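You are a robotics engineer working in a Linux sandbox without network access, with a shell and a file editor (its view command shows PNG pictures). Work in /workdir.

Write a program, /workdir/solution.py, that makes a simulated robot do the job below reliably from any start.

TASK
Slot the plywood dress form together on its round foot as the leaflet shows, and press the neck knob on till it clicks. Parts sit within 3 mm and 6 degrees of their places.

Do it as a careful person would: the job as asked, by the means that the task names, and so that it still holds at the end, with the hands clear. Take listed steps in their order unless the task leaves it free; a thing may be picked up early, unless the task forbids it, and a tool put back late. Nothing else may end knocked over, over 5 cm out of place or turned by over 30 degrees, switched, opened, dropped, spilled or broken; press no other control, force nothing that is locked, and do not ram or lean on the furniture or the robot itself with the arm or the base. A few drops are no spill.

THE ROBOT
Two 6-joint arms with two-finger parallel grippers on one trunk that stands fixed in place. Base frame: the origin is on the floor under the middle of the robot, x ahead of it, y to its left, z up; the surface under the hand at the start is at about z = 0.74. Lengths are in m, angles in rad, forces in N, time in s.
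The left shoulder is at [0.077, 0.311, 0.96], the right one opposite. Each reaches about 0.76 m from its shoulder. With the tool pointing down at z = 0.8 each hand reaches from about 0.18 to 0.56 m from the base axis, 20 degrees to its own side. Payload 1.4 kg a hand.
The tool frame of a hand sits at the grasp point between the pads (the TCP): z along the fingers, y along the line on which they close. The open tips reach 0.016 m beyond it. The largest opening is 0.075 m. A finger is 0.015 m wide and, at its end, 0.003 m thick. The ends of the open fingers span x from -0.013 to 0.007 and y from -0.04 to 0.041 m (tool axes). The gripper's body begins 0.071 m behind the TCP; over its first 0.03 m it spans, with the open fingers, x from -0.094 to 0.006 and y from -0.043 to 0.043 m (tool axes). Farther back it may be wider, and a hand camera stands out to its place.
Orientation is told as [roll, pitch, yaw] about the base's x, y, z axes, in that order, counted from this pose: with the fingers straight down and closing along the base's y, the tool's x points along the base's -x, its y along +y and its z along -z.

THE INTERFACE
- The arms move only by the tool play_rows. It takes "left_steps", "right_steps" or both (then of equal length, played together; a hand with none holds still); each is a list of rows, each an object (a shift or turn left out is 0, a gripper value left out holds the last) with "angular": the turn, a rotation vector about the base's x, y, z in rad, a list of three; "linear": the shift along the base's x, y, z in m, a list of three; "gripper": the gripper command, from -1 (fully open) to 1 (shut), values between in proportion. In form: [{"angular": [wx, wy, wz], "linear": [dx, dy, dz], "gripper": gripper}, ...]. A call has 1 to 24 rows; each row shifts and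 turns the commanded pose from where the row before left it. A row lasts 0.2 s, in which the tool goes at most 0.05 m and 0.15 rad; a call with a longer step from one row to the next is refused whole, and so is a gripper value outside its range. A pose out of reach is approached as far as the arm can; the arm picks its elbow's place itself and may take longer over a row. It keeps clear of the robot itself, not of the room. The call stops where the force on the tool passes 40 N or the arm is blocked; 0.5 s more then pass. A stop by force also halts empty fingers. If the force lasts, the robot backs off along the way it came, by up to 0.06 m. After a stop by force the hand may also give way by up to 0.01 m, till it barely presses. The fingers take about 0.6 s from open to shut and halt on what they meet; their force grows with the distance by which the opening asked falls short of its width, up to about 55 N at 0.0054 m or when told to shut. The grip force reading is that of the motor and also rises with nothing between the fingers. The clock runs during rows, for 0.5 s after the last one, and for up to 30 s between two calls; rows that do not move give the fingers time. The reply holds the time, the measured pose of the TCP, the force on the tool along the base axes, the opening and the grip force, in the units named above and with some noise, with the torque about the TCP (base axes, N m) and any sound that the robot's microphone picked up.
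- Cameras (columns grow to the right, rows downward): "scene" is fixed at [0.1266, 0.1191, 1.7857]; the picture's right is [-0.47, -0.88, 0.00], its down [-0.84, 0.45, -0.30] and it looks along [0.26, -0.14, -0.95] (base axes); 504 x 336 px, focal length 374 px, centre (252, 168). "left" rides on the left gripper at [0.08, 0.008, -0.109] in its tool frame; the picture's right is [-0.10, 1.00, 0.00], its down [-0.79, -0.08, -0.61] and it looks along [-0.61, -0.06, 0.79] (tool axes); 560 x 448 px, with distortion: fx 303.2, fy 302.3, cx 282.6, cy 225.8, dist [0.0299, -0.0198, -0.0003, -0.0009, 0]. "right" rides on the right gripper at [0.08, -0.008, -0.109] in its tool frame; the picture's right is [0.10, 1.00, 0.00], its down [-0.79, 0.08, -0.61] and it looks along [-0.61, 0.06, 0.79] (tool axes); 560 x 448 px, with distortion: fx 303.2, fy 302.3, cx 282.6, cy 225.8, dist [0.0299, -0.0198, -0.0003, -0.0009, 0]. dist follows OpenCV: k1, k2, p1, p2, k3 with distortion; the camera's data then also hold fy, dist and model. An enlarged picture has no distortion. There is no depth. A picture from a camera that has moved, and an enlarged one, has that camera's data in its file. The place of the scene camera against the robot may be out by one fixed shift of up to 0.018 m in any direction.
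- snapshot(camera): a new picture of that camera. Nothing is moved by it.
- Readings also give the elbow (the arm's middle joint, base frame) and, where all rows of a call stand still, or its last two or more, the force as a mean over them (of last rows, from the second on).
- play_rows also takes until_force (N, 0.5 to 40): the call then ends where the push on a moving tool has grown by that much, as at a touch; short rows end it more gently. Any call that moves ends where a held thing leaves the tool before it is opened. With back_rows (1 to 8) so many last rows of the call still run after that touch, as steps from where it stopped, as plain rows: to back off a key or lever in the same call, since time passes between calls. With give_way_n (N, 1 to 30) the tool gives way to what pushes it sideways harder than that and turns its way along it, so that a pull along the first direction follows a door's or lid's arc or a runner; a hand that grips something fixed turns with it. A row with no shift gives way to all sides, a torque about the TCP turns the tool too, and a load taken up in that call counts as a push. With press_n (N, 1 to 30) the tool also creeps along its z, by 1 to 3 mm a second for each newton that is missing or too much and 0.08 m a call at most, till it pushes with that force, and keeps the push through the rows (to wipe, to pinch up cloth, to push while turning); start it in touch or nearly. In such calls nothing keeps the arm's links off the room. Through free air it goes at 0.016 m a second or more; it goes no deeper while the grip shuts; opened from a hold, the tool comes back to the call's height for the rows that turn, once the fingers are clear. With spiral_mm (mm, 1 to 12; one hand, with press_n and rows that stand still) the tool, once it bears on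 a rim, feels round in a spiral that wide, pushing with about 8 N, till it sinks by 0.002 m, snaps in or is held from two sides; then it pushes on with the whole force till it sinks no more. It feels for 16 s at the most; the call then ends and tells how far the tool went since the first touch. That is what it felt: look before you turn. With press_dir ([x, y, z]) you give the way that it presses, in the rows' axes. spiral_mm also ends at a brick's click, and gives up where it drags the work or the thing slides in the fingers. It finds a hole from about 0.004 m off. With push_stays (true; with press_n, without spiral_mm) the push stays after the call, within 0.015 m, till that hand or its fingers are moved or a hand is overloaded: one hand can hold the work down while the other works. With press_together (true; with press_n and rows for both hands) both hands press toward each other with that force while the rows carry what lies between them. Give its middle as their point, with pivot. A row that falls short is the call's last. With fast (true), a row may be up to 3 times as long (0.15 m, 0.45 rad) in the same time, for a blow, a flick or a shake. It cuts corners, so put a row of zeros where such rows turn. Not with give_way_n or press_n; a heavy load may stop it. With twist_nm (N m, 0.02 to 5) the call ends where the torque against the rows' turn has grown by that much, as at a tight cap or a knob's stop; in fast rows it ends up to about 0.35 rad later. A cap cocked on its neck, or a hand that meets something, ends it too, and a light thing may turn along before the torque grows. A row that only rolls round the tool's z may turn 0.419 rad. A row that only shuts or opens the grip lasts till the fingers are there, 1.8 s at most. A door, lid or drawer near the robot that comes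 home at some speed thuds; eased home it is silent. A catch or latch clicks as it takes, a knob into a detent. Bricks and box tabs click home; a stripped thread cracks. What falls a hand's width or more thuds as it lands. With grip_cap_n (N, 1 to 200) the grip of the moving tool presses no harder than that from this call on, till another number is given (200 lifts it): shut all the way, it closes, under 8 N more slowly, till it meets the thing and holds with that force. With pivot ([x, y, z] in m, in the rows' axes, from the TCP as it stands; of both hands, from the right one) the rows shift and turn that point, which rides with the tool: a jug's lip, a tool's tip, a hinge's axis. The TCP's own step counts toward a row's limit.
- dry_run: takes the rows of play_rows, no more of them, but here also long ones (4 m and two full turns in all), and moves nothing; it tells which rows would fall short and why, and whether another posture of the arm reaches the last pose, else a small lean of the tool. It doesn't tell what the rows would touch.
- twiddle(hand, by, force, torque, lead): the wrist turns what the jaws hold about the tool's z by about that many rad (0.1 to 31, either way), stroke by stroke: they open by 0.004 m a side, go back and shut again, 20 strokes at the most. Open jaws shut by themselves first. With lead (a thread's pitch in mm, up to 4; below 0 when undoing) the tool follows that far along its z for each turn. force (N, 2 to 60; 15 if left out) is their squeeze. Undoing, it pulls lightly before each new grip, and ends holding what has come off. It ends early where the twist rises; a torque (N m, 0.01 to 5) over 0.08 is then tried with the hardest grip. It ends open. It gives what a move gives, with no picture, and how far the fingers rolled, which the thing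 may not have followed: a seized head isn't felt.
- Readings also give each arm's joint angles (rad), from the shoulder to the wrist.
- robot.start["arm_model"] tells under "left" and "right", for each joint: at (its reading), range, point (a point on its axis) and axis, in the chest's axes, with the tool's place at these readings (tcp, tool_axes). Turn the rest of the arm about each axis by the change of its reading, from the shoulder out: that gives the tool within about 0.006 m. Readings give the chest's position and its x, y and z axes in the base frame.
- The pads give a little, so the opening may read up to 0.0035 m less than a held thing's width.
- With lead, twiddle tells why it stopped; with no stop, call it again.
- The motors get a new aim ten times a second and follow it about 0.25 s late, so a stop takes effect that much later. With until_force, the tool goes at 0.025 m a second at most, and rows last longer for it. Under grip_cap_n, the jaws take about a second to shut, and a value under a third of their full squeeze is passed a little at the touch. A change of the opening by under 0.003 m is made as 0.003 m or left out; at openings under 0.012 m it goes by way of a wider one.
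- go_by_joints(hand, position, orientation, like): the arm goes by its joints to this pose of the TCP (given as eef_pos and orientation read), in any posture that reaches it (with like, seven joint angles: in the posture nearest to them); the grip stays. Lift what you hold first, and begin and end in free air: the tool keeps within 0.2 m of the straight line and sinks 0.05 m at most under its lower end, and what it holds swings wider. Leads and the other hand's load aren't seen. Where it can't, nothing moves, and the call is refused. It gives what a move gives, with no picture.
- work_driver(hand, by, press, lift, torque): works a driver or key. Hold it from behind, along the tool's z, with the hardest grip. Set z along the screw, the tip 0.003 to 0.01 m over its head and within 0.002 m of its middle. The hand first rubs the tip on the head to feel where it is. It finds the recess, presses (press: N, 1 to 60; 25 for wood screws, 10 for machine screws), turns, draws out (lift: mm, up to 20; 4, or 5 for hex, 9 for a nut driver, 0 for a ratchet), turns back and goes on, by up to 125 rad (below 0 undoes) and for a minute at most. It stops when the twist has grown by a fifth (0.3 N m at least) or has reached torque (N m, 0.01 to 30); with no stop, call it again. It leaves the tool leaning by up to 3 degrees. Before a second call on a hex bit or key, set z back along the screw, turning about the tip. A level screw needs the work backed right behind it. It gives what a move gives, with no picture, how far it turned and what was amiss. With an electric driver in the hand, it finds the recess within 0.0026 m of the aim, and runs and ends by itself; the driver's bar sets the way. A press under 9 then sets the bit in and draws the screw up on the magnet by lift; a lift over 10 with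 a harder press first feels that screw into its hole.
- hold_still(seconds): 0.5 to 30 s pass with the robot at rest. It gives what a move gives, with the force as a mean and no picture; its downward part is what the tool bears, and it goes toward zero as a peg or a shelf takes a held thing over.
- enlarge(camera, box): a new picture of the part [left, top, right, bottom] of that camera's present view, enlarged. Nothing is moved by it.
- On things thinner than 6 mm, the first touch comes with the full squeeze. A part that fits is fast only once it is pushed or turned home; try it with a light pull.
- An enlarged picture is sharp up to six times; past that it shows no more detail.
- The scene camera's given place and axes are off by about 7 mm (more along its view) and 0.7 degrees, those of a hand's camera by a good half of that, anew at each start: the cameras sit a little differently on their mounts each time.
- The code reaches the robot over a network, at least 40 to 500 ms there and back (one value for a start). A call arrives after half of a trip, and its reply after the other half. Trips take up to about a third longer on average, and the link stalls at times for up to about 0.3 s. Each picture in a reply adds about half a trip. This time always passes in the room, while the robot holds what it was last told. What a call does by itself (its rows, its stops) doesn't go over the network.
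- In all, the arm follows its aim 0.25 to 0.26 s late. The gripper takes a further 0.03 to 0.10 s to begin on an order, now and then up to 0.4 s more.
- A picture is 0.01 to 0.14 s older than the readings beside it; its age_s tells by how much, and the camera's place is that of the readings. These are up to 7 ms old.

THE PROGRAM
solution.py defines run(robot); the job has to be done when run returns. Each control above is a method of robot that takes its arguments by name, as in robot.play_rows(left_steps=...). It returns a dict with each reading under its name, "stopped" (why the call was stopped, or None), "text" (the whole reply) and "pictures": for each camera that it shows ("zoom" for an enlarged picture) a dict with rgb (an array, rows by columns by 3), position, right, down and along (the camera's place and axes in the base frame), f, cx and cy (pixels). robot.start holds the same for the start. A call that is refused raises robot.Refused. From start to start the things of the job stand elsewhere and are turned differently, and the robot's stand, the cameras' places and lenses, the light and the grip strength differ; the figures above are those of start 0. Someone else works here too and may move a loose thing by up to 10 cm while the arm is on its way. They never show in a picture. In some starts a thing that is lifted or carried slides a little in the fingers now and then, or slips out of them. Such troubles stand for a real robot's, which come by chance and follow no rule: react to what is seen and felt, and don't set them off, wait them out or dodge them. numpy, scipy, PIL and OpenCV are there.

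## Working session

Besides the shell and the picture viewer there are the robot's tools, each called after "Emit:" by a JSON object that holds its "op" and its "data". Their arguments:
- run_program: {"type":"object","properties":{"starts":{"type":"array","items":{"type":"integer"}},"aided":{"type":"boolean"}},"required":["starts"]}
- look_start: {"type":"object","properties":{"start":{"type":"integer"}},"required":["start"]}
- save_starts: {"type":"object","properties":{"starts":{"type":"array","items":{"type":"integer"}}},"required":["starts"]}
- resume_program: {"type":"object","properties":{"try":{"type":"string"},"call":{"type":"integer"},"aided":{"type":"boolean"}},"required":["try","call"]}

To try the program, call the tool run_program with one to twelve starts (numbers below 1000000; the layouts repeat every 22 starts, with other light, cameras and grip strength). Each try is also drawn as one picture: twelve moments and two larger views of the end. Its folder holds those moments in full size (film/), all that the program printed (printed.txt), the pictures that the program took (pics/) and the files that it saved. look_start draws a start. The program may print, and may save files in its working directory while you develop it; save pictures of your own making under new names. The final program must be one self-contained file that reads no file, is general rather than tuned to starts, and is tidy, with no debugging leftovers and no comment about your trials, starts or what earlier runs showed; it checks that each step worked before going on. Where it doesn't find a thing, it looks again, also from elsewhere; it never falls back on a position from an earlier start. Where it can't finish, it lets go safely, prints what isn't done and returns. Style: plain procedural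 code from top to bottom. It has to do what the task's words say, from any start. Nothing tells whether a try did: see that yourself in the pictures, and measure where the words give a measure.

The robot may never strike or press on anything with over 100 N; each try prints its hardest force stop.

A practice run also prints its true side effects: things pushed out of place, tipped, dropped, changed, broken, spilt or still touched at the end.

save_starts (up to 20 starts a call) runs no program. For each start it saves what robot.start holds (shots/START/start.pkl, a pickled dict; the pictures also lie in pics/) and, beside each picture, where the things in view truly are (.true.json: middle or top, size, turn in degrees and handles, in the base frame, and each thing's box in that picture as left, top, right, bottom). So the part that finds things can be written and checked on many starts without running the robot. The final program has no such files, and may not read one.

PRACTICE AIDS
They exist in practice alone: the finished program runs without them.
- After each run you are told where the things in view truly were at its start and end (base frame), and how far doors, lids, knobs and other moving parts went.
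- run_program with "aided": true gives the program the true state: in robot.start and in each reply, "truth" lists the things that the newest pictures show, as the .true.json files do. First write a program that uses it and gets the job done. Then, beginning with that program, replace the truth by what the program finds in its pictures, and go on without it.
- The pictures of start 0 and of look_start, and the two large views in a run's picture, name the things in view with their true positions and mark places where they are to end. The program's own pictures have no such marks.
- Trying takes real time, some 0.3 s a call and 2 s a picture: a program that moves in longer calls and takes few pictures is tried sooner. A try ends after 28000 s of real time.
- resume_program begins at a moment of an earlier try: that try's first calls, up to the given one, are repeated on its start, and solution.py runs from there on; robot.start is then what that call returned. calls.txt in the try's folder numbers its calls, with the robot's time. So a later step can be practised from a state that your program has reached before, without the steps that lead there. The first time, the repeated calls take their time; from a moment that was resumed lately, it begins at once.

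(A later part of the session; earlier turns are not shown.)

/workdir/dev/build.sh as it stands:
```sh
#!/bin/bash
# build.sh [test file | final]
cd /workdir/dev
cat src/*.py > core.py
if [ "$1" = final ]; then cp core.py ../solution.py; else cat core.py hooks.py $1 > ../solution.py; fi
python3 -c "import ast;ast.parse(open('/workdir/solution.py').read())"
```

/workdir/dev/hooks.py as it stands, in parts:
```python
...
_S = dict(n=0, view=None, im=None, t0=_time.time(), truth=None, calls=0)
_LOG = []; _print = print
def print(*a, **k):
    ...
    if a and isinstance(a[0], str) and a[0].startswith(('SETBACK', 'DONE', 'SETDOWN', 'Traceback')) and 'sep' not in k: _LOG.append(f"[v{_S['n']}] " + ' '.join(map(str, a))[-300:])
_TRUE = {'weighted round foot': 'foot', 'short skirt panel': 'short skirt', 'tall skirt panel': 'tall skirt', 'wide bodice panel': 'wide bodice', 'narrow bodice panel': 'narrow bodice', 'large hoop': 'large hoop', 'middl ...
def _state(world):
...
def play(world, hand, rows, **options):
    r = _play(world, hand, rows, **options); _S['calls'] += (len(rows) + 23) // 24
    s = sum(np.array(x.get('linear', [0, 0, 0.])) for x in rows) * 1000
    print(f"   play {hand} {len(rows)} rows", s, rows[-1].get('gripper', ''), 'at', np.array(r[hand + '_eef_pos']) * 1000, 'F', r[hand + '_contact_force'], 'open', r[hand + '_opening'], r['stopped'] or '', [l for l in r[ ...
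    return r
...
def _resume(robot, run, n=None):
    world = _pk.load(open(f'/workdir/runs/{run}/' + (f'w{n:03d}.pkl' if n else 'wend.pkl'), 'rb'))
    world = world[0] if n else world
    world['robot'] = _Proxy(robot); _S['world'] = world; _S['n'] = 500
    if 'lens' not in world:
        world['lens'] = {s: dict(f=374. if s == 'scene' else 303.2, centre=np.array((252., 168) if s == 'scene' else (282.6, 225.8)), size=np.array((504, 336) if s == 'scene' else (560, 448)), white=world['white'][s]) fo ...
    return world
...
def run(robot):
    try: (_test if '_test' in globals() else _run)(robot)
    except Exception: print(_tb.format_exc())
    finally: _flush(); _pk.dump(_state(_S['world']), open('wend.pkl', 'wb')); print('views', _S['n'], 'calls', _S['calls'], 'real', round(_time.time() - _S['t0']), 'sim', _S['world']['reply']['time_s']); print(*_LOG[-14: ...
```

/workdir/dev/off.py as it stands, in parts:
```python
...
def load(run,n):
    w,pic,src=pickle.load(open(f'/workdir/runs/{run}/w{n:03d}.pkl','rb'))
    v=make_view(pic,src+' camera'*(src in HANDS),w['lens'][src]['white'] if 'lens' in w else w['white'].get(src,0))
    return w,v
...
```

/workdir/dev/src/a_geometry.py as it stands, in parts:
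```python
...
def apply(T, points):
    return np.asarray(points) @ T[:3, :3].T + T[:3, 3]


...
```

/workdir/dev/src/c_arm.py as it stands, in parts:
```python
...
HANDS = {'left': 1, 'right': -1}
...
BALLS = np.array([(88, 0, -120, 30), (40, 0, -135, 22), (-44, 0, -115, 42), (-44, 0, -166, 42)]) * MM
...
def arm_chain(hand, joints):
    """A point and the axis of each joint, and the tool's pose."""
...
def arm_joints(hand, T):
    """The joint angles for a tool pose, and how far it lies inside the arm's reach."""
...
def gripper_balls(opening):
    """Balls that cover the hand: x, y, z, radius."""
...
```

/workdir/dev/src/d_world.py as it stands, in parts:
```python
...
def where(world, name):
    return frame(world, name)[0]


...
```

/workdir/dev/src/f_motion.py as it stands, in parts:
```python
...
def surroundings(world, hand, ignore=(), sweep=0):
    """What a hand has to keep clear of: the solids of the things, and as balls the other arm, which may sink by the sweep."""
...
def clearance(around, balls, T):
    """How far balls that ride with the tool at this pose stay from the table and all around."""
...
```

```bash
cd /workdir/dev; python3 - <<'EOF'
s=open('hooks.py').read()
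a=s.index("_LOG = []"); b=s.index("_TRUE = {")
s=s[:a]+'''_LOG = []; _print = print; _F = open('log.txt', 'w')
def print(*a, **k):
    _print(*a, **k, file=_F, flush=True)
    if a and isinstance(a[0], str) and a[0].startswith(('SETBACK', 'DONE', 'SETDOWN', 'Traceback', 'SAY', 'not done', 'setback', 'done')): _print(f"[v{_S['n']} c{_S['calls']}]", ' '.join(map(str, a))[-420:])
'''+s[b:]
s=s.replace("print('views', _S['n']","_print('views', _S['n']").replace("; print(*_LOG[-14:], sep='\\n')","")
s=s.replace("if not l.startswith(('left', 'right', 'chest', 'time_s'))] or '', [k for k in r if not k.startswith(('left', 'right', 'chest', 'time_s', 'stopped', 'text', 'pictures', 'truth'))] or '')","if not l.startswith(('left', 'right', 'chest', 'time_s', 'stop'))] or '')")
open('hooks.py','w').write(s)
EOF
cat > /tmp/r.py <<'EOF'
import sys; sys.path.insert(0,'/workdir/dev')
from off import *
def gaps(w):
    B={}
    for h in HANDS:
        pts,_,T=arm_chain(h,arm_joints(h,w['told'][h])[0]); B[h]=dict(tcp=T[:3,3],cam=apply(T,BALLS[0,:3]),palm=apply(T,[-0.044,0,-0.09]),flange=apply(T,[-0.044,0,-0.14]),w5=pts[4],w4=pts[3],fore=(pts[2]+pts[3])/2,elbow=pts[2])
    d=sorted((round(1000*np.linalg.norm(a-b)),k,l) for k,a in B['left'].items() for l,b in B['right'].items())
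    return d[:5]
for run,n in (('019_start7',12),('019_start7',84+1),('019_start13',60),('019_start13',62),('019_start13',64),('019_start0',35),('019_start0',62),('019_start1',12),('019_start1',50),('019_start3',12),('019_start3',50),('019_start2',12)):
    w=pickle.load(open(f'/workdir/runs/{run}/w{n:03d}.pkl','rb'))[0]
    print(run,n,gaps(w),round(1000*clearance(([],surroundings(w,'left')[1]),gripper_balls(0.075),where(w,'left'))))
EOF
python3 /tmp/r.py; sed -n '160,163p' ../runs/019_start13/calls.txt
cat > t8.py <<'EOF'
def _test(robot):
    world = _resume(robot, '019_start13', 62)
    for hand, step in (('right', [0, 0, -0.01]), ('left', [0, -0.01, 0]), ('left', [0, 0, 0.01]), ('left', [0, 0.01, 0])):
        r = robot.dry_run(**{hand + '_steps': [{'linear': step}] * 6}); _print(hand, step, list(r), r['text'][:700])
EOF
./build.sh t8.py
```

```text
019_start7 12 [(103, 'palm', 'tcp'), (122, 'flange', 'tcp'), (133, 'w4', 'palm'), (135, 'tcp', 'tcp'), (136, 'w5', 'palm')] 12
019_start7 85 [(111, 'tcp', 'tcp'), (132, 'palm', 'tcp'), (138, 'palm', 'palm'), (155, 'flange', 'palm'), (169, 'w5', 'palm')] 20
019_start13 60 [(164, 'tcp', 'palm'), (166, 'tcp', 'tcp'), (177, 'tcp', 'cam'), (178, 'tcp', 'flange'), (180, 'palm', 'flange')] 64
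019_start13 62 [(164, 'tcp', 'palm'), (164, 'tcp', 'tcp'), (179, 'tcp', 'cam'), (180, 'palm', 'flange'), (180, 'tcp', 'flange')] 65
019_start13 64 [(165, 'tcp', 'palm'), (165, 'tcp', 'tcp'), (179, 'tcp', 'cam'), (180, 'palm', 'flange'), (180, 'tcp', 'flange')] 65
019_start0 35 [(125, 'tcp', 'tcp'), (175, 'palm', 'tcp'), (182, 'palm', 'palm'), (183, 'tcp', 'palm'), (212, 'flange', 'palm')] 60
019_start0 62 [(130, 'tcp', 'tcp'), (137, 'tcp', 'palm'), (159, 'palm', 'palm'), (179, 'palm', 'flange'), (179, 'tcp', 'flange')] 40
019_start1 12 [(113, 'tcp', 'tcp'), (137, 'palm', 'tcp'), (146, 'cam', 'tcp'), (147, 'flange', 'palm'), (148, 'palm', 'palm')] 30
019_start1 50 [(611, 'elbow', 'elbow'), (642, 'fore', 'elbow'), (655, 'elbow', 'fore'), (668, 'fore', 'fore'), (690, 'palm', 'fore')] 241
019_start3 12 [(118, 'tcp', 'tcp'), (120, 'cam', 'tcp'), (131, 'palm', 'tcp'), (141, 'flange', 'palm'), (143, 'w5', 'palm')] 30
019_start3 50 [(123, 'tcp', 'tcp'), (161, 'palm', 'tcp'), (183, 'palm', 'palm'), (196, 'tcp', 'palm'), (201, 'flange', 'tcp')] 47
019_start2 12 [(107, 'tcp', 'tcp'), (124, 'palm', 'tcp'), (125, 'cam', 'tcp'), (130, 'flange', 'palm'), (134, 'w5', 'palm')] 34
160 280.4 s enlarge
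161 281.0 s enlarge
162 282.4 s play_rows
163 282.6 s enlarge
```

Emit:
{"op": "resume_program", "data": {"try": "019_start13", "call": 161}}

```text
start 13: the program ran to its end; ended at 282 s after 4 calls; force stops 0; side effects: df large is still touched; picture: runs/020_start13/film.png
truly, at the start (base frame, m): weighted round foot middle [0.498, 0.033, 0.751], turned -30.0 degrees; short skirt panel middle [0.474, 0.296, 0.799], turned -95.0 degrees; tall skirt panel middle [0.629, 0.283, 0.811], turned -95.0 degrees; wide bodice panel middle [0.558, 0.339, 0.792], turned -95.0 degrees; narrow bodice panel middle [0.55, 0.238, 0.78], turned -95.0 degrees; large hoop middle [0.61, -0.215, 0.758], turned -90.0 degrees; middle hoop middle [0.47, -0.267, 0.758], turned -90.0 degrees; small hoop middle [0.5, -0.14, 0.758], turned -90.0 degrees; neck knob middle [0.327, -0.117, 0.753], turned -85.0 degrees; cardboard base middle [0.576, -0.457, 0.745], turned 61.0 degrees; dress hoop board middle [0.54, -0.205, 0.748], turned -90.0 degrees; dress panel board middle [0.534, 0.291, 0.75], turned -95.0 degrees
truly, at the end (base frame, m): weighted round foot middle [0.499, 0.031, 0.751], turned -8.0 degrees; short skirt panel middle [0.499, 0.031, 0.801], turned -97.0 degrees; tall skirt panel middle [0.499, 0.031, 0.813], turned 172.0 degrees; wide bodice panel middle [0.558, 0.339, 0.792], turned -95.0 degrees; narrow bodice panel middle [0.55, 0.238, 0.78], turned -95.0 degrees; large hoop middle [0.499, 0.031, 0.899], turned -130.0 degrees; middle hoop middle [0.47, -0.267, 0.758], turned -90.0 degrees; small hoop middle [0.5, -0.14, 0.758], turned -90.0 degrees; dress panel board middle [0.534, 0.291, 0.75], turned -95.0 degrees; dress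 hoop board middle [0.54, -0.205, 0.748], turned -90.0 degrees; dress form leaflet middle [0.81, 0.025, 0.873], turned -90.0 degrees
right [0, 0, -0.01] ['stopped', 'text', 'right hand would fall short', 'pictures'] right hand would fall short: row 1, 2, 3, 4, 5, 6 (row 1: the arm would meet the other arm; short by 0.01 m and 0.0 rad; another posture of the arm reaches the last pose)
left [0, -0.01, 0] ['stopped', 'text', 'left hand would fall short', 'pictures'] left hand would fall short: row 1, 2, 3, 4, 5, 6 (row 1: the arm would meet the other arm; short by 0.01 m and 0.0 rad; no clear posture reaches the last pose from here)
left [0, 0, 0.01] ['stopped', 'text', 'left hand would fall short', 'pictures'] left hand would fall short: row 1, 2, 3, 4, 5, 6 (row 1: the arm would meet the other arm; short by 0.01 m and 0.0 rad; no clear posture reaches the last pose from here; it does with the tool turned by [-0.192, -0.105, 0.14] rad about the base axes)
left [0, 0.01, 0] ['stopped', 'text', 'every row is in reach', 'pictures'] every row is in reach
views 500 calls 0 real 97 sim 280.2
```

View /workdir/runs/019_start13/film.png

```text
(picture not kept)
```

```bash
cd /workdir/dev; ls; wc -l src/*.py; cat build.sh; cat hooks.py; cat src/a_*.py src/b_*.py src/c_*.py
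```

```text
ba.py
base.py
build.sh
c1.py
cal0.pkl
cal5.pkl
cal8.pkl
core.py
ed.py
est0.py
f1.py
f2.py
f3.py
f4.py
g1.py
g2.py
g3.py
geo.py
hooks.py
hue.py
k0.py
kin.py
kinlib.py
mont.py
o0.txt
o1.py
o5.txt
o8.txt
off.py
ov0.py
p5.pkl
rect0.py
shapes0.py
show.py
src
t1.py
t2.py
t3.py
t4.py
t5.py
t6.py
t7.py
t8.py
w5.pkl
   92 src/a_geometry.py
  144 src/b_shapes.py
  105 src/c_arm.py
  166 src/d_world.py
  283 src/e_vision.py
  182 src/f_motion.py
  143 src/g_finding.py
  124 src/h_grips.py
  178 src/i_handling.py
  105 src/j_task.py
 1522 total
#!/bin/bash
# build.sh [test file | final]
cd /workdir/dev
cat src/*.py > core.py
if [ "$1" = final ]; then cp core.py ../solution.py; else cat core.py hooks.py $1 > ../solution.py; fi
python3 -c "import ast;ast.parse(open('/workdir/solution.py').read())"


# ================= dev hooks =================
import pickle as _pk, time as _time, copy as _copy, os as _os, traceback as _tb
np.set_printoptions(precision=2, suppress=True, linewidth=200)
_S = dict(n=0, view=None, im=None, t0=_time.time(), truth=None, calls=0)
_LOG = []; _print = print; _F = open('log.txt', 'w')
def print(*a, **k):
    _print(*a, **k, file=_F, flush=True)
    if a and isinstance(a[0], str) and a[0].startswith(('SETBACK', 'DONE', 'SETDOWN', 'Traceback', 'SAY', 'not done', 'setback', 'done')): _print(f"[v{_S['n']} c{_S['calls']}]", ' '.join(map(str, a))[-420:])
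_TRUE = {'weighted round foot': 'foot', 'short skirt panel': 'short skirt', 'tall skirt panel': 'tall skirt', 'wide bodice panel': 'wide bodice', 'narrow bodice panel': 'narrow bodice', 'large hoop': 'large hoop', 'middle hoop': 'middle hoop', 'small hoop': 'small hoop', 'neck knob': 'knob'}
def _state(world):
    return _copy.deepcopy({k: ({a: b for a, b in v.items() if a not in ('pictures', 'truth', 'arm_model')} if k == 'reply' else v) for k, v in world.items() if k != 'robot'})
def _flush():
    if _S['im'] is not None:
        im = _S['im'][::-1, ::-1] if _S['view']['camera'] != 'scene' else _S['im']
        im = np.ascontiguousarray(im[:, :, ::-1]); cv2.putText(im, str(_S['n']), (3, 22), 0, 0.8, (0, 0, 255), 2)
        cv2.imwrite(f"v{_S['n']:03d}.jpg", im, [cv2.IMWRITE_JPEG_QUALITY, 90])
_make_view, _take_view, _measure, _observe, _find_in, _play = make_view, take_view, measure, observe, find_in, play
def make_view(picture, camera, white):
    _S['pic'] = picture
    return _make_view(picture, camera, white)
def take_view(world, source, points):
    view = _take_view(world, source, points); _flush()
    _S['n'] += 1; _S['calls'] += 1; _S['view'] = view; _S['im'] = view['rgb'].copy()
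    _pk.dump((dict(_state(world), truth=_S['truth']), _S['pic'], source), open(f"w{_S['n']:03d}.pkl", 'wb'))
    print(f"-- view {_S['n']} {source} f={view['f']:.0f} call {_S['calls']} t={_time.time() - _S['t0']:.0f}")
    return view
def measure(view, name, T, covariance, racked, others):
    m = _measure(view, name, T, covariance, racked, others); _S['m'] = m; _S.setdefault('ms', []).append((round(float(m['support']), 2), round(float(m['colour']), 2), round(float(m['share']), 2)))
    return m
def _draw(world, view, name, T, colour):
    if _S['im'] is None: return
    E = visible(view, name, T, name in world['racked'], screens(world, view['camera'], name))[0]
    for u, v in project(view, apply(T, E[:, :3])): cv2.circle(_S['im'], (int(u * 16), int(v * 16)), 6, colour, -1, cv2.LINE_AA, 4)
_take_in = take_in
def take_in(world, camera, name, match):
    _S['m'] = match; return _take_in(world, camera, name, match)
def observe(world, view, name, doubts=(0.7, 3)):
    _S['ms'] = []; T0 = relative(world, view['camera'], name)[0]; ok = _observe(world, view, name, doubts); m = _S['m']
    if 'pose' in m:
        e = to_twist(inverse(T0) @ m['pose']); _draw(world, view, name, m['pose'], (0, 0, 255) if ok else (255, 0, 0))
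        print(f"   {'saw ' if ok else 'MISS'} {name} n{len(_S['ms'])} sup {m['support']:.2f} col {m['colour']:.2f} share {m['share']:.2f} off", np.degrees(e[:3]), e[3:] * 1000)
    return ok
def find_in(world, view, name, tumbled):
    _S['ms'] = []; t = _time.time(); ok = _find_in(world, view, name, tumbled)
    if ok: _draw(world, view, name, relative(world, view['camera'], name)[0], (0, 255, 0))
    if ok or _S['ms']: print(f"   {'FOUND' if ok else 'no'} {name}", _S['ms'], f'{_time.time() - t:.1f}s', *([middle(world, name) * 1000, round(np.degrees(np.arccos(where(world, name)[2, 2])))] if ok else []))
    return ok
def play(world, hand, rows, **options):
    r = _play(world, hand, rows, **options); _S['calls'] += (len(rows) + 23) // 24
    s = sum(np.array(x.get('linear', [0, 0, 0.])) for x in rows) * 1000
    print(f"   play {hand} {len(rows)} rows", s, rows[-1].get('gripper', ''), 'at', np.array(r[hand + '_eef_pos']) * 1000, 'F', r[hand + '_contact_force'], 'open', r[hand + '_opening'], r['stopped'] or '', [l for l in r['text'].split('\n') if not l.startswith(('left', 'right', 'chest', 'time_s', 'stop'))] or '')
    return r
def _report(world):
    for t in world['robot'].start.get('truth', []):
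        n = _TRUE.get(t['name'])
        if n in things(world): print('  start truth', n, (middle(world, n) - t['centre']) * 1000, t['tilt'])
    for h in HANDS: print(h, 'joints', np.degrees(world['x'][SLOTS[h + ' joints']]), 'cam', world['x'][SLOTS[h + ' camera']][3:] * 1000, 'base', np.degrees(world['x'][SLOTS[h + ' base']][:3]), world['x'][SLOTS[h + ' base']][3:] * 1000)
_new_world, _run = new_world, run
class _Proxy:
    def __init__(self, robot): self._r = robot
    def __getattr__(self, k):
        f = getattr(self._r, k)
        if k not in ('enlarge', 'snapshot'): return f
        def g(**kw):
            r = f(**kw); _S['truth'] = {_TRUE.get(t['name']): t for t in r.get('truth', [])}; return r
        return g
_watch = watch
def watch(world, hand, name):
    ok = _watch(world, hand, name); t = _S['truth']; base = SEATS[name][0]
    if t and name in t and base in t:
        d = np.array(t[name]['centre']) - t[base]['centre']; R = where(world, name)[:3, :3]
        print('   TRUE-ERR (part axes)', (middle(world, name) - middle(world, base) - d) @ R * 1000, 'true rel', d @ R * 1000, 'tilts', t[name]['tilt'], t[base]['tilt'])
    return ok
def _resume(robot, run, n=None):
    world = _pk.load(open(f'/workdir/runs/{run}/' + (f'w{n:03d}.pkl' if n else 'wend.pkl'), 'rb'))
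    world = world[0] if n else world
    world['robot'] = _Proxy(robot); _S['world'] = world; _S['n'] = 500
    if 'lens' not in world:
        world['lens'] = {s: dict(f=374. if s == 'scene' else 303.2, centre=np.array((252., 168) if s == 'scene' else (282.6, 225.8)), size=np.array((504, 336) if s == 'scene' else (560, 448)), white=world['white'][s]) for s in world['white']}
    return world
def new_world(robot):
    _S['world'] = _new_world(_Proxy(robot)); return _S['world']
def run(robot):
    try: (_test if '_test' in globals() else _run)(robot)
    except Exception: print(_tb.format_exc())
    finally: _flush(); _pk.dump(_state(_S['world']), open('wend.pkl', 'wb')); _print('views', _S['n'], 'calls', _S['calls'], 'real', round(_time.time() - _S['t0']), 'sim', _S['world']['reply']['time_s'])
"""Slot the plywood dress form together on its foot and press the neck knob on.

Every part is known by its outline. One Kalman filter holds the poses of the parts together with the
errors of both arms and cameras; each picture is matched against the outlines and fed into it.
One hand carries a part while the camera of the other watches the joint.
Poses are 4 x 4 matrices in metres; outlines, spreads and angles are written in mm and degrees.
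"""
import cv2
import numpy as np
from scipy.spatial import ConvexHull
from scipy.spatial.transform import Rotation

MM = 0.001
X, Y, Z = np.eye(3)
RANDOM = np.random.default_rng(0)


class Setback(Exception):
    """A step went wrong in a way that calls for a fresh look and another go."""


# ---------------------------------------------------------------- geometry

def unit(v):
    return v / np.maximum(np.linalg.norm(v, axis=-1, keepdims=True), 1e-12)


def spin(vector):
    return cv2.Rodrigues(np.asarray(vector, float))[0]


def turn(axis, degrees):
    return spin(np.radians(degrees) * axis)


def pose(axes=np.eye(3), place=(0, 0, 0)):
    T = np.eye(4)
    T[:3, :3], T[:3, 3] = axes, place
    return T


def inverse(T):
    return pose(T[:3, :3].T, -T[:3, :3].T @ T[:3, 3])


def apply(T, points):
    return np.asarray(points) @ T[:3, :3].T + T[:3, 3]


def shifted(T, step):
    return pose(T[:3, :3], T[:3, 3] + step)


def swivel(centre, degrees):
    """The move that turns things about an upright line."""
    return pose(place=centre) @ pose(turn(Z, degrees)) @ pose(place=-centre)


def from_twist(twist):
    return pose(spin(twist[:3]), twist[3:])


def to_twist(T):
    return np.r_[Rotation.from_matrix(T[:3, :3]).as_rotvec(), T[:3, 3]]


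def adjoint(T):
    A = np.zeros((6, 6))
    A[:3, :3] = A[3:, 3:] = T[:3, :3]
    A[3:, :3] = np.cross(T[:3, 3], T[:3, :3].T).T
    return A


def apart(A, B):
    """The distance between two poses in mm and in degrees."""
    twist = to_twist(inverse(A) @ B)
    return np.linalg.norm(twist[3:]) / MM, np.degrees(np.linalg.norm(twist[:3]))


def heading_of(direction):
    return np.degrees(np.arctan2(direction[1], direction[0]))


def wrapped(degrees, period=360):
    return (degrees + period / 2) % period - period / 2


def variances(spread):
    """The covariance of a twist whose spread is given as three angles and three lengths."""
    return np.diag(np.r_[np.radians(spread[:3]), np.multiply(spread[3:], MM)] ** 2)


# ---------------------------------------------------------------- shapes

UPRIGHT = np.array([X, Z, -Y]).T


def circle(radius, count=96):
    angles = np.arange(count) * 2 * np.pi / count
    return np.c_[np.cos(angles), np.sin(angles)] * np.reshape(radius, (-1, 1))


def slab(loops, low, high, axes=np.eye(3)):
    """A solid cut from sheet, with a signed distance map of its outline."""
    corner = loops[0].min(0) - 12
    size = loops[0].max(0) + 12 - corner
    cell = max(0.25, size.max() / 600)
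    mask = np.zeros((size[::-1] / cell).astype(int) + 1, np.uint8)
    cv2.fillPoly(mask, [np.round((loop - corner) / cell * 16).astype(np.int32) for loop in loops], 1, shift=4)
    field = cv2.distanceTransform(1 - mask, cv2.DIST_L2, 5) - cv2.distanceTransform(mask, cv2.DIST_L2, 5)
    return dict(axes=axes, field=field * cell * MM, corner=corner * MM, cell=cell * MM,
                low=np.r_[loops[0].min(0), low] * MM, high=np.r_[loops[0].max(0), high] * MM)


def outline_distance(solid, points):
    index = (points[..., :2] - solid['corner']) / solid['cell']
    inside = np.clip(np.round(index).astype(int), 0, np.array(solid['field'].shape[::-1]) - 1)
    beyond = np.linalg.norm(np.trunc(index - inside), axis=-1) * solid['cell']
    return solid['field'][inside[..., 1], inside[..., 0]] + beyond


def solid_distance(solid, points):
    points = points @ solid['axes']
    sideways = outline_distance(solid, points)
    through = np.maximum(solid['low'][2] - points[..., 2], points[..., 2] - solid['high'][2])
    return np.hypot(np.maximum(sideways, 0), np.maximum(through, 0)) + np.minimum(np.maximum(sideways, through), 0)


def rim(loop, height, side, step, axes=np.eye(3)):
    """Edge samples round a face that looks along side * z: point, tangent, both normals, is it a crease."""
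    rows = []
    for a, b in zip(loop, np.roll(loop, -1, 0)):
        t, count = unit(b - a), int(np.linalg.norm(b - a) / step + 0.65)
        for k in range(count):
            point = np.r_[a + (b - a) * (k + 0.5) / count, height] * MM
            rows.append(np.r_[axes @ point, axes @ [*t, 0], axes @ [0, 0, side], axes @ [t[1], -t[0], 0], 1])
    return np.array(rows)


def face(solid, side, step):
    """Points well inside one face of a slab, each with its normal."""
    grid = np.mgrid[tuple(slice(solid['low'][i], solid['high'][i], step * MM) for i in (0, 1))].reshape(2, -1).T
    grid = grid[outline_distance(solid, grid) < -2 * MM]
    points = np.c_[grid, np.full(len(grid), solid['high' if side > 0 else 'low'][2])]
    return np.c_[points @ solid['axes'].T, np.tile(solid['axes'][:, 2] * side, (len(grid), 1))]


def sheet_shape(loops, low, high, colour, axes=np.eye(3), step=1.6):
    solid = slab(loops, low, high, axes)
    edges = [rim(loop, height, side, step, axes) for loop in loops for height, side in ((low, -1), (high, 1))]
    return dict(solids=[solid], edges=np.concatenate(edges), colour=colour,
                skin=np.r_[face(solid, 1, 2.5 * step), face(solid, -1, 2.5 * step)])


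def panel_shape(colour, one_side, other_side=None):
    outline = np.r_[one_side, np.array(other_side or one_side)[::-1] * [-1, 1]]
    return sheet_shape([outline], -2, 2, colour, UPRIGHT)


def hoop_shape(colour, outer, inner):
    crests = np.cos(np.pi * wrapped(np.arange(144), 6) / 6)
    return sheet_shape([circle(outer - 1.3 * (1 - crests), 144), circle(inner, 60)[::-1]], 0, 4, colour, step=2.4)


def foot_shape():
    arm = np.array([(2.45, 2.45), (22.8, 2.45), (22.8, -2.45)])
    cross = np.concatenate([arm @ turn(Z, 90 * k)[:2, :2] for k in range(4)])
    top, bottom = slab([circle(58), cross], -14, 0), slab([circle(59)], -22, -14)
    edges = np.r_[rim(circle(58), 0, 1, 3), rim(cross, 0, 1, 1.6), rim(circle(59), -22, -1, 3)]
    return dict(solids=[top, bottom], edges=edges, skin=face(top, 1, 8), colour='orange')


def knob_shape():
    profile = np.array([(8.7, 10), (8.7, 0), (13, 0), (13, 18), (12, 20.7), (5.1, 27), (0, 27)]) * MM
    along = unit(np.diff(profile, axis=0))
    normals = np.c_[along[:, 1], 0 * along[:, 0], -along[:, 0]]
    corners, along = np.insert(profile, 1, 0, axis=1), np.insert(along, 1, 0, axis=1)
    half, edges, skin = turn(Z, 5), [], []
    for R in (turn(Z, angle) for angle in range(0, 360, 10)):
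        for i in range(1, 6):
            edges.append(np.r_[R @ corners[i], R @ Y, R @ normals[i - 1], R @ normals[i], i in (1, 2, 5)])
        for i, count in ((1, 1), (2, 9), (3, 1), (4, 4)):
            for k in range(count):
                point, normal = R @ (corners[i] + (corners[i + 1] - corners[i]) * (k + 0.5) / count), R @ normals[i]
                edges.append(np.r_[point, R @ along[i], half @ normal, half.T @ normal, 0])
                skin.append(np.r_[point, normal])
    solids = [slab([circle(13)], 0, 18), slab([circle(9)], 17, 23), slab([circle(5)], 22, 27)]
    return dict(solids=solids, edges=np.array(edges), skin=np.array(skin[::2]), colour='orange')


def slot_below(depth):
    return [(2.2, depth), (2.2, 1.5), (3.7, 0)]


def slot_above(top, floor):
    return [(3.7, top), (2.2, top - 1.5), (2.2, floor)]


SKIRT = [(21, 0), (22, 1), (22, 12), (53, 12), (50, 28), (41.4, 28), (41.4, 32.5), (38.6, 54), (30.4, 54),
         (30.4, 58.5), (27.6, 78), (19.4, 78), (19.4, 83), (13, 102)]
SHOULDER = [(13, 0), (12.6, 12), (13.6, 23), (21.1, 44.5), (22.1, 56), (27, 64), (25, 70), (8, 77.5), (8, 86.3),
            (6.3, 88)]
NECK = [(12, 44), (12, 52), (8, 52), (8, 62.3), (6.3, 64)]
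BOARD = np.array([(-125, -140), (125, -140), (125, 140), (-125, 140)], float)
SHAPES = {
    'foot': foot_shape(),
    'short skirt': panel_shape('tan', SKIRT + slot_above(102, 57)),
    'tall skirt': panel_shape('tan', slot_below(57) + SKIRT + [(13, 126)] + slot_above(126, 114)),
    'large hoop': hoop_shape('teal', 54, 42),
    'middle hoop': hoop_shape('yellow', 43, 31),
    'small hoop': hoop_shape('white', 32, 20),
    'wide bodice': panel_shape('pink', slot_below(12) + SHOULDER + slot_above(88, 48)),
    'narrow bodice': panel_shape('pink', slot_below(24) + [(13, 0), (15, 10), (22, 20), (23, 26), (18.5, 35)] + NECK,
                                 slot_below(24) + [(13, 0), (14.5, 18), (16, 32)] + NECK),
    'knob': knob_shape(),
    'panel board': sheet_shape([BOARD], -8, 0, 'white', step=7),
}
SHAPES['hoop board'] = SHAPES['panel board']
PANELS = ('short skirt', 'tall skirt', 'wide bodice', 'narrow bodice')
HOOPS = ('large hoop', 'middle hoop', 'small hoop')
BOARDS = {'panel board': PANELS, 'hoop board': HOOPS}
# Hues as the logarithms of red over green and of green over blue, then the tolerance of each.
HUES = {'orange': (0.33, 0.35, 0.15, 0.17), 'tan': (0.2, 0.31, 0.12, 0.16), 'pink': (0.42, -0.08, 0.19, 0.16),
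        'teal': (-0.27, -0.07, 0.19, 0.16), 'yellow': (0.23, 0.74, 0.16, 0.36), 'white': (0.03, 0.04, 0.13, 0.16)}
TABLE = 0.74


def middle_of(name):
    points = SHAPES[name]['edges'][:, :3]
    return (points.min(0) + points.max(0)) / 2


def radius_of(name):
    return np.linalg.norm(SHAPES[name]['edges'][:, :3] - middle_of(name), axis=1).max()


# ---------------------------------------------------------------- arms and grippers

HANDS = {'left': 1, 'right': -1}
DOWN = np.diag([-1.0, 1, -1])
FLANGE = np.array([[0, 0, 1.0], [0, 1, 0], [-1, 0, 0]])
LOWEST = np.array([-2.583, -1.536, 0.035, -1.536, 0.035, -2.059])
HIGHEST = np.array([3.019, 2.059, 3.054, 1.536, 3.107, 2.059])
STRAIGHT = np.array([0, 0, np.pi / 2, 0, np.pi / 2, 0])
MASSES = np.array([0, 0, 1.15, 0.75, 0.6, 0, 0.75])
YIELD = np.array([0, 0.0006, 0.0008, 0.006, 0.01, 0])
STIFFNESS = np.array([80, 80, 80, 10, 10, 10])
WIDEST = 0.075
PAD = np.array([1.5, 0, 6.5]) * MM
# Cross-sections of a finger in the tool's frame: z, far x, near x, inner and outer y from the pad.
FINGER = np.array([(12.5, -4.8, 7.1, 0, 2.6), (-13.8, -28, 7.1, 1, 7.2), (-56, -66, 7.5, 3, 24), (-70, -78, 7.5, 4, 24)])
PALM = np.array([(x, y, z) for x in (-94, 7) for y in (-45, 45) for z in (-70, -105)]) * MM
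# The camera, its stalk and the housing as balls: x, y, z, radius.
BALLS = np.array([(88, 0, -120, 30), (40, 0, -135, 22), (-44, 0, -115, 42), (-44, 0, -166, 42)]) * MM


def shoulder(hand):
    return np.array([0.06, 0.3 * HANDS[hand], 0.96])


def tool_axes(heading, pitch):
    """Fingers that lean forward from straight down by the pitch and close across the heading."""
    return turn(Z, heading) @ turn(Y, -pitch) @ DOWN


def arm_chain(hand, joints):
    """A point and the axis of each joint, and the tool's pose."""
    side = HANDS[hand]
    links = ((shoulder(hand), -side * Z), ((0.02, 0, 0), Y), ((0, 0, 0.264), Y), ((0.245, 0, 0.06), Y),
             ((0.074, 0, 0), side * Z), ((0, 0, 0), -side * X))
    R, point, points, axes = np.eye(3), np.zeros(3), [], []
    for (offset, axis), angle in zip(links, joints - STRAIGHT):
        point = point + R @ offset
        points.append(point)
        axes.append(R @ axis)
        R = R @ spin(axis * angle)
    return np.array(points), np.array(axes), pose(R @ FLANGE, point + R @ [0.1663, 0, -0.044])


def arm_joints(hand, T):
    """The joint angles for a tool pose, and how far it lies inside the arm's reach."""
    side = HANDS[hand]
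    wrist = apply(T, [-0.044, 0, -0.1663]) - shoulder(hand)
    swing = np.arctan2(wrist[1], wrist[0])
    R = spin(-swing * Z) @ T[:3, :3] @ FLANGE.T
    pitch, yaw = np.arctan2(-R[2, 0], R[0, 0]), np.arcsin(np.clip(R[1, 0], -1, 1))
    rest = (spin(pitch * Y) @ spin(yaw * Z)).T @ R
    out, up = np.hypot(*wrist[:2]) - 0.02 - 0.074 * np.cos(pitch), wrist[2] + 0.074 * np.sin(pitch)
    upper, fore = 0.264, np.hypot(0.245, 0.06)
    bend = np.arccos(np.clip((out ** 2 + up ** 2 - upper ** 2 - fore ** 2) / (2 * upper * fore), -1, 1))
    lift = np.arctan2(out, up) - np.arctan2(fore * np.sin(bend), upper + fore * np.cos(bend))
    elbow = bend + np.arctan2(0.06, 0.245)
    joints = STRAIGHT + [-side * swing, lift, elbow - np.pi / 2, pitch - lift - elbow + np.pi / 2, side * yaw,
                         -side * np.arctan2(rest[2, 1], rest[1, 1])]
    return joints, upper + fore - np.hypot(out, up)


def gravity_torques(hand, joints):
    points, axes, T = arm_chain(hand, joints)
    arms = np.r_[points, [apply(T, [-0.03, 0, -0.1])]] - points[:, None]
    torques = arms[..., 0] * axes[:, None, 1] - arms[..., 1] * axes[:, None, 0]
    return 9.81 * np.triu(torques * MASSES, 1).sum(1)


def pressing(hand, joints):
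    """The change of the joints' aims that makes the pads press straight down with one newton more."""
    points, axes, T = arm_chain(hand, joints)
    return (np.cross(Z, apply(T, PAD) - points) * axes).sum(1) * (1 / STIFFNESS + YIELD)


def finger_corners(sections, side, opening):
    return np.array([(x, side * (y + opening / 2 / MM), z) for z, far, near, inner, outer in sections
                     for x in (far, near) for y in (inner, outer)]) * MM


def finger_edges(opening):
    """Samples of the edges that outline the fingers in the hand's own camera."""
    lines = (((7.1, 0.3, 12.5), (7.1, 2.5, 12.5), 3), ((7.1, 2.5, 12.5), (7, 7.2, -13.8), 16),
             ((7, 7.2, -13.8), (7.5, 24.2, -55.7), 24), ((-4.8, -0.6, 11.7), (-50.8, 2.2, -39.2), 24))
    rows = []
    for side in (1, -1):
        for a, b, count in lines:
            a, b = ((np.array(end) * MM + Y * opening / 2) * [1, side, 1] for end in (a, b))
            rows += [np.r_[a + (b - a) * t, unit(b - a)] for t in np.linspace(0, 1, count + 4)[2:-2]]
    return np.array(rows)


def gripper_hulls(opening):
    corners = [finger_corners(part, side, opening) for side in (1, -1) for part in (FINGER[:2], FINGER[1:])]
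    return [ConvexHull(points).equations for points in corners + [PALM]]


def gripper_balls(opening):
    """Balls that cover the hand: x, y, z, radius."""
    sections = np.array([np.interp(np.arange(-12.5, 70, 3.3), -FINGER[:, 0], column) for column in FINGER.T]).T
    fingers = np.concatenate([np.linspace(far, near, min(int((near - far)[0, 0] / 0.0035) + 2, 9)).reshape(-1, 3)
                              for side in (1, -1) for far, near in finger_corners(sections, side, opening).reshape(-1, 2, 2, 3)])
    palm = [(x, y, -78, 8) for x in np.linspace(-86, -1, 9) for y in np.linspace(-37, 37, 8)]
    return np.r_[np.c_[fingers, np.zeros(len(fingers))], np.array(palm) * MM, BALLS]
```

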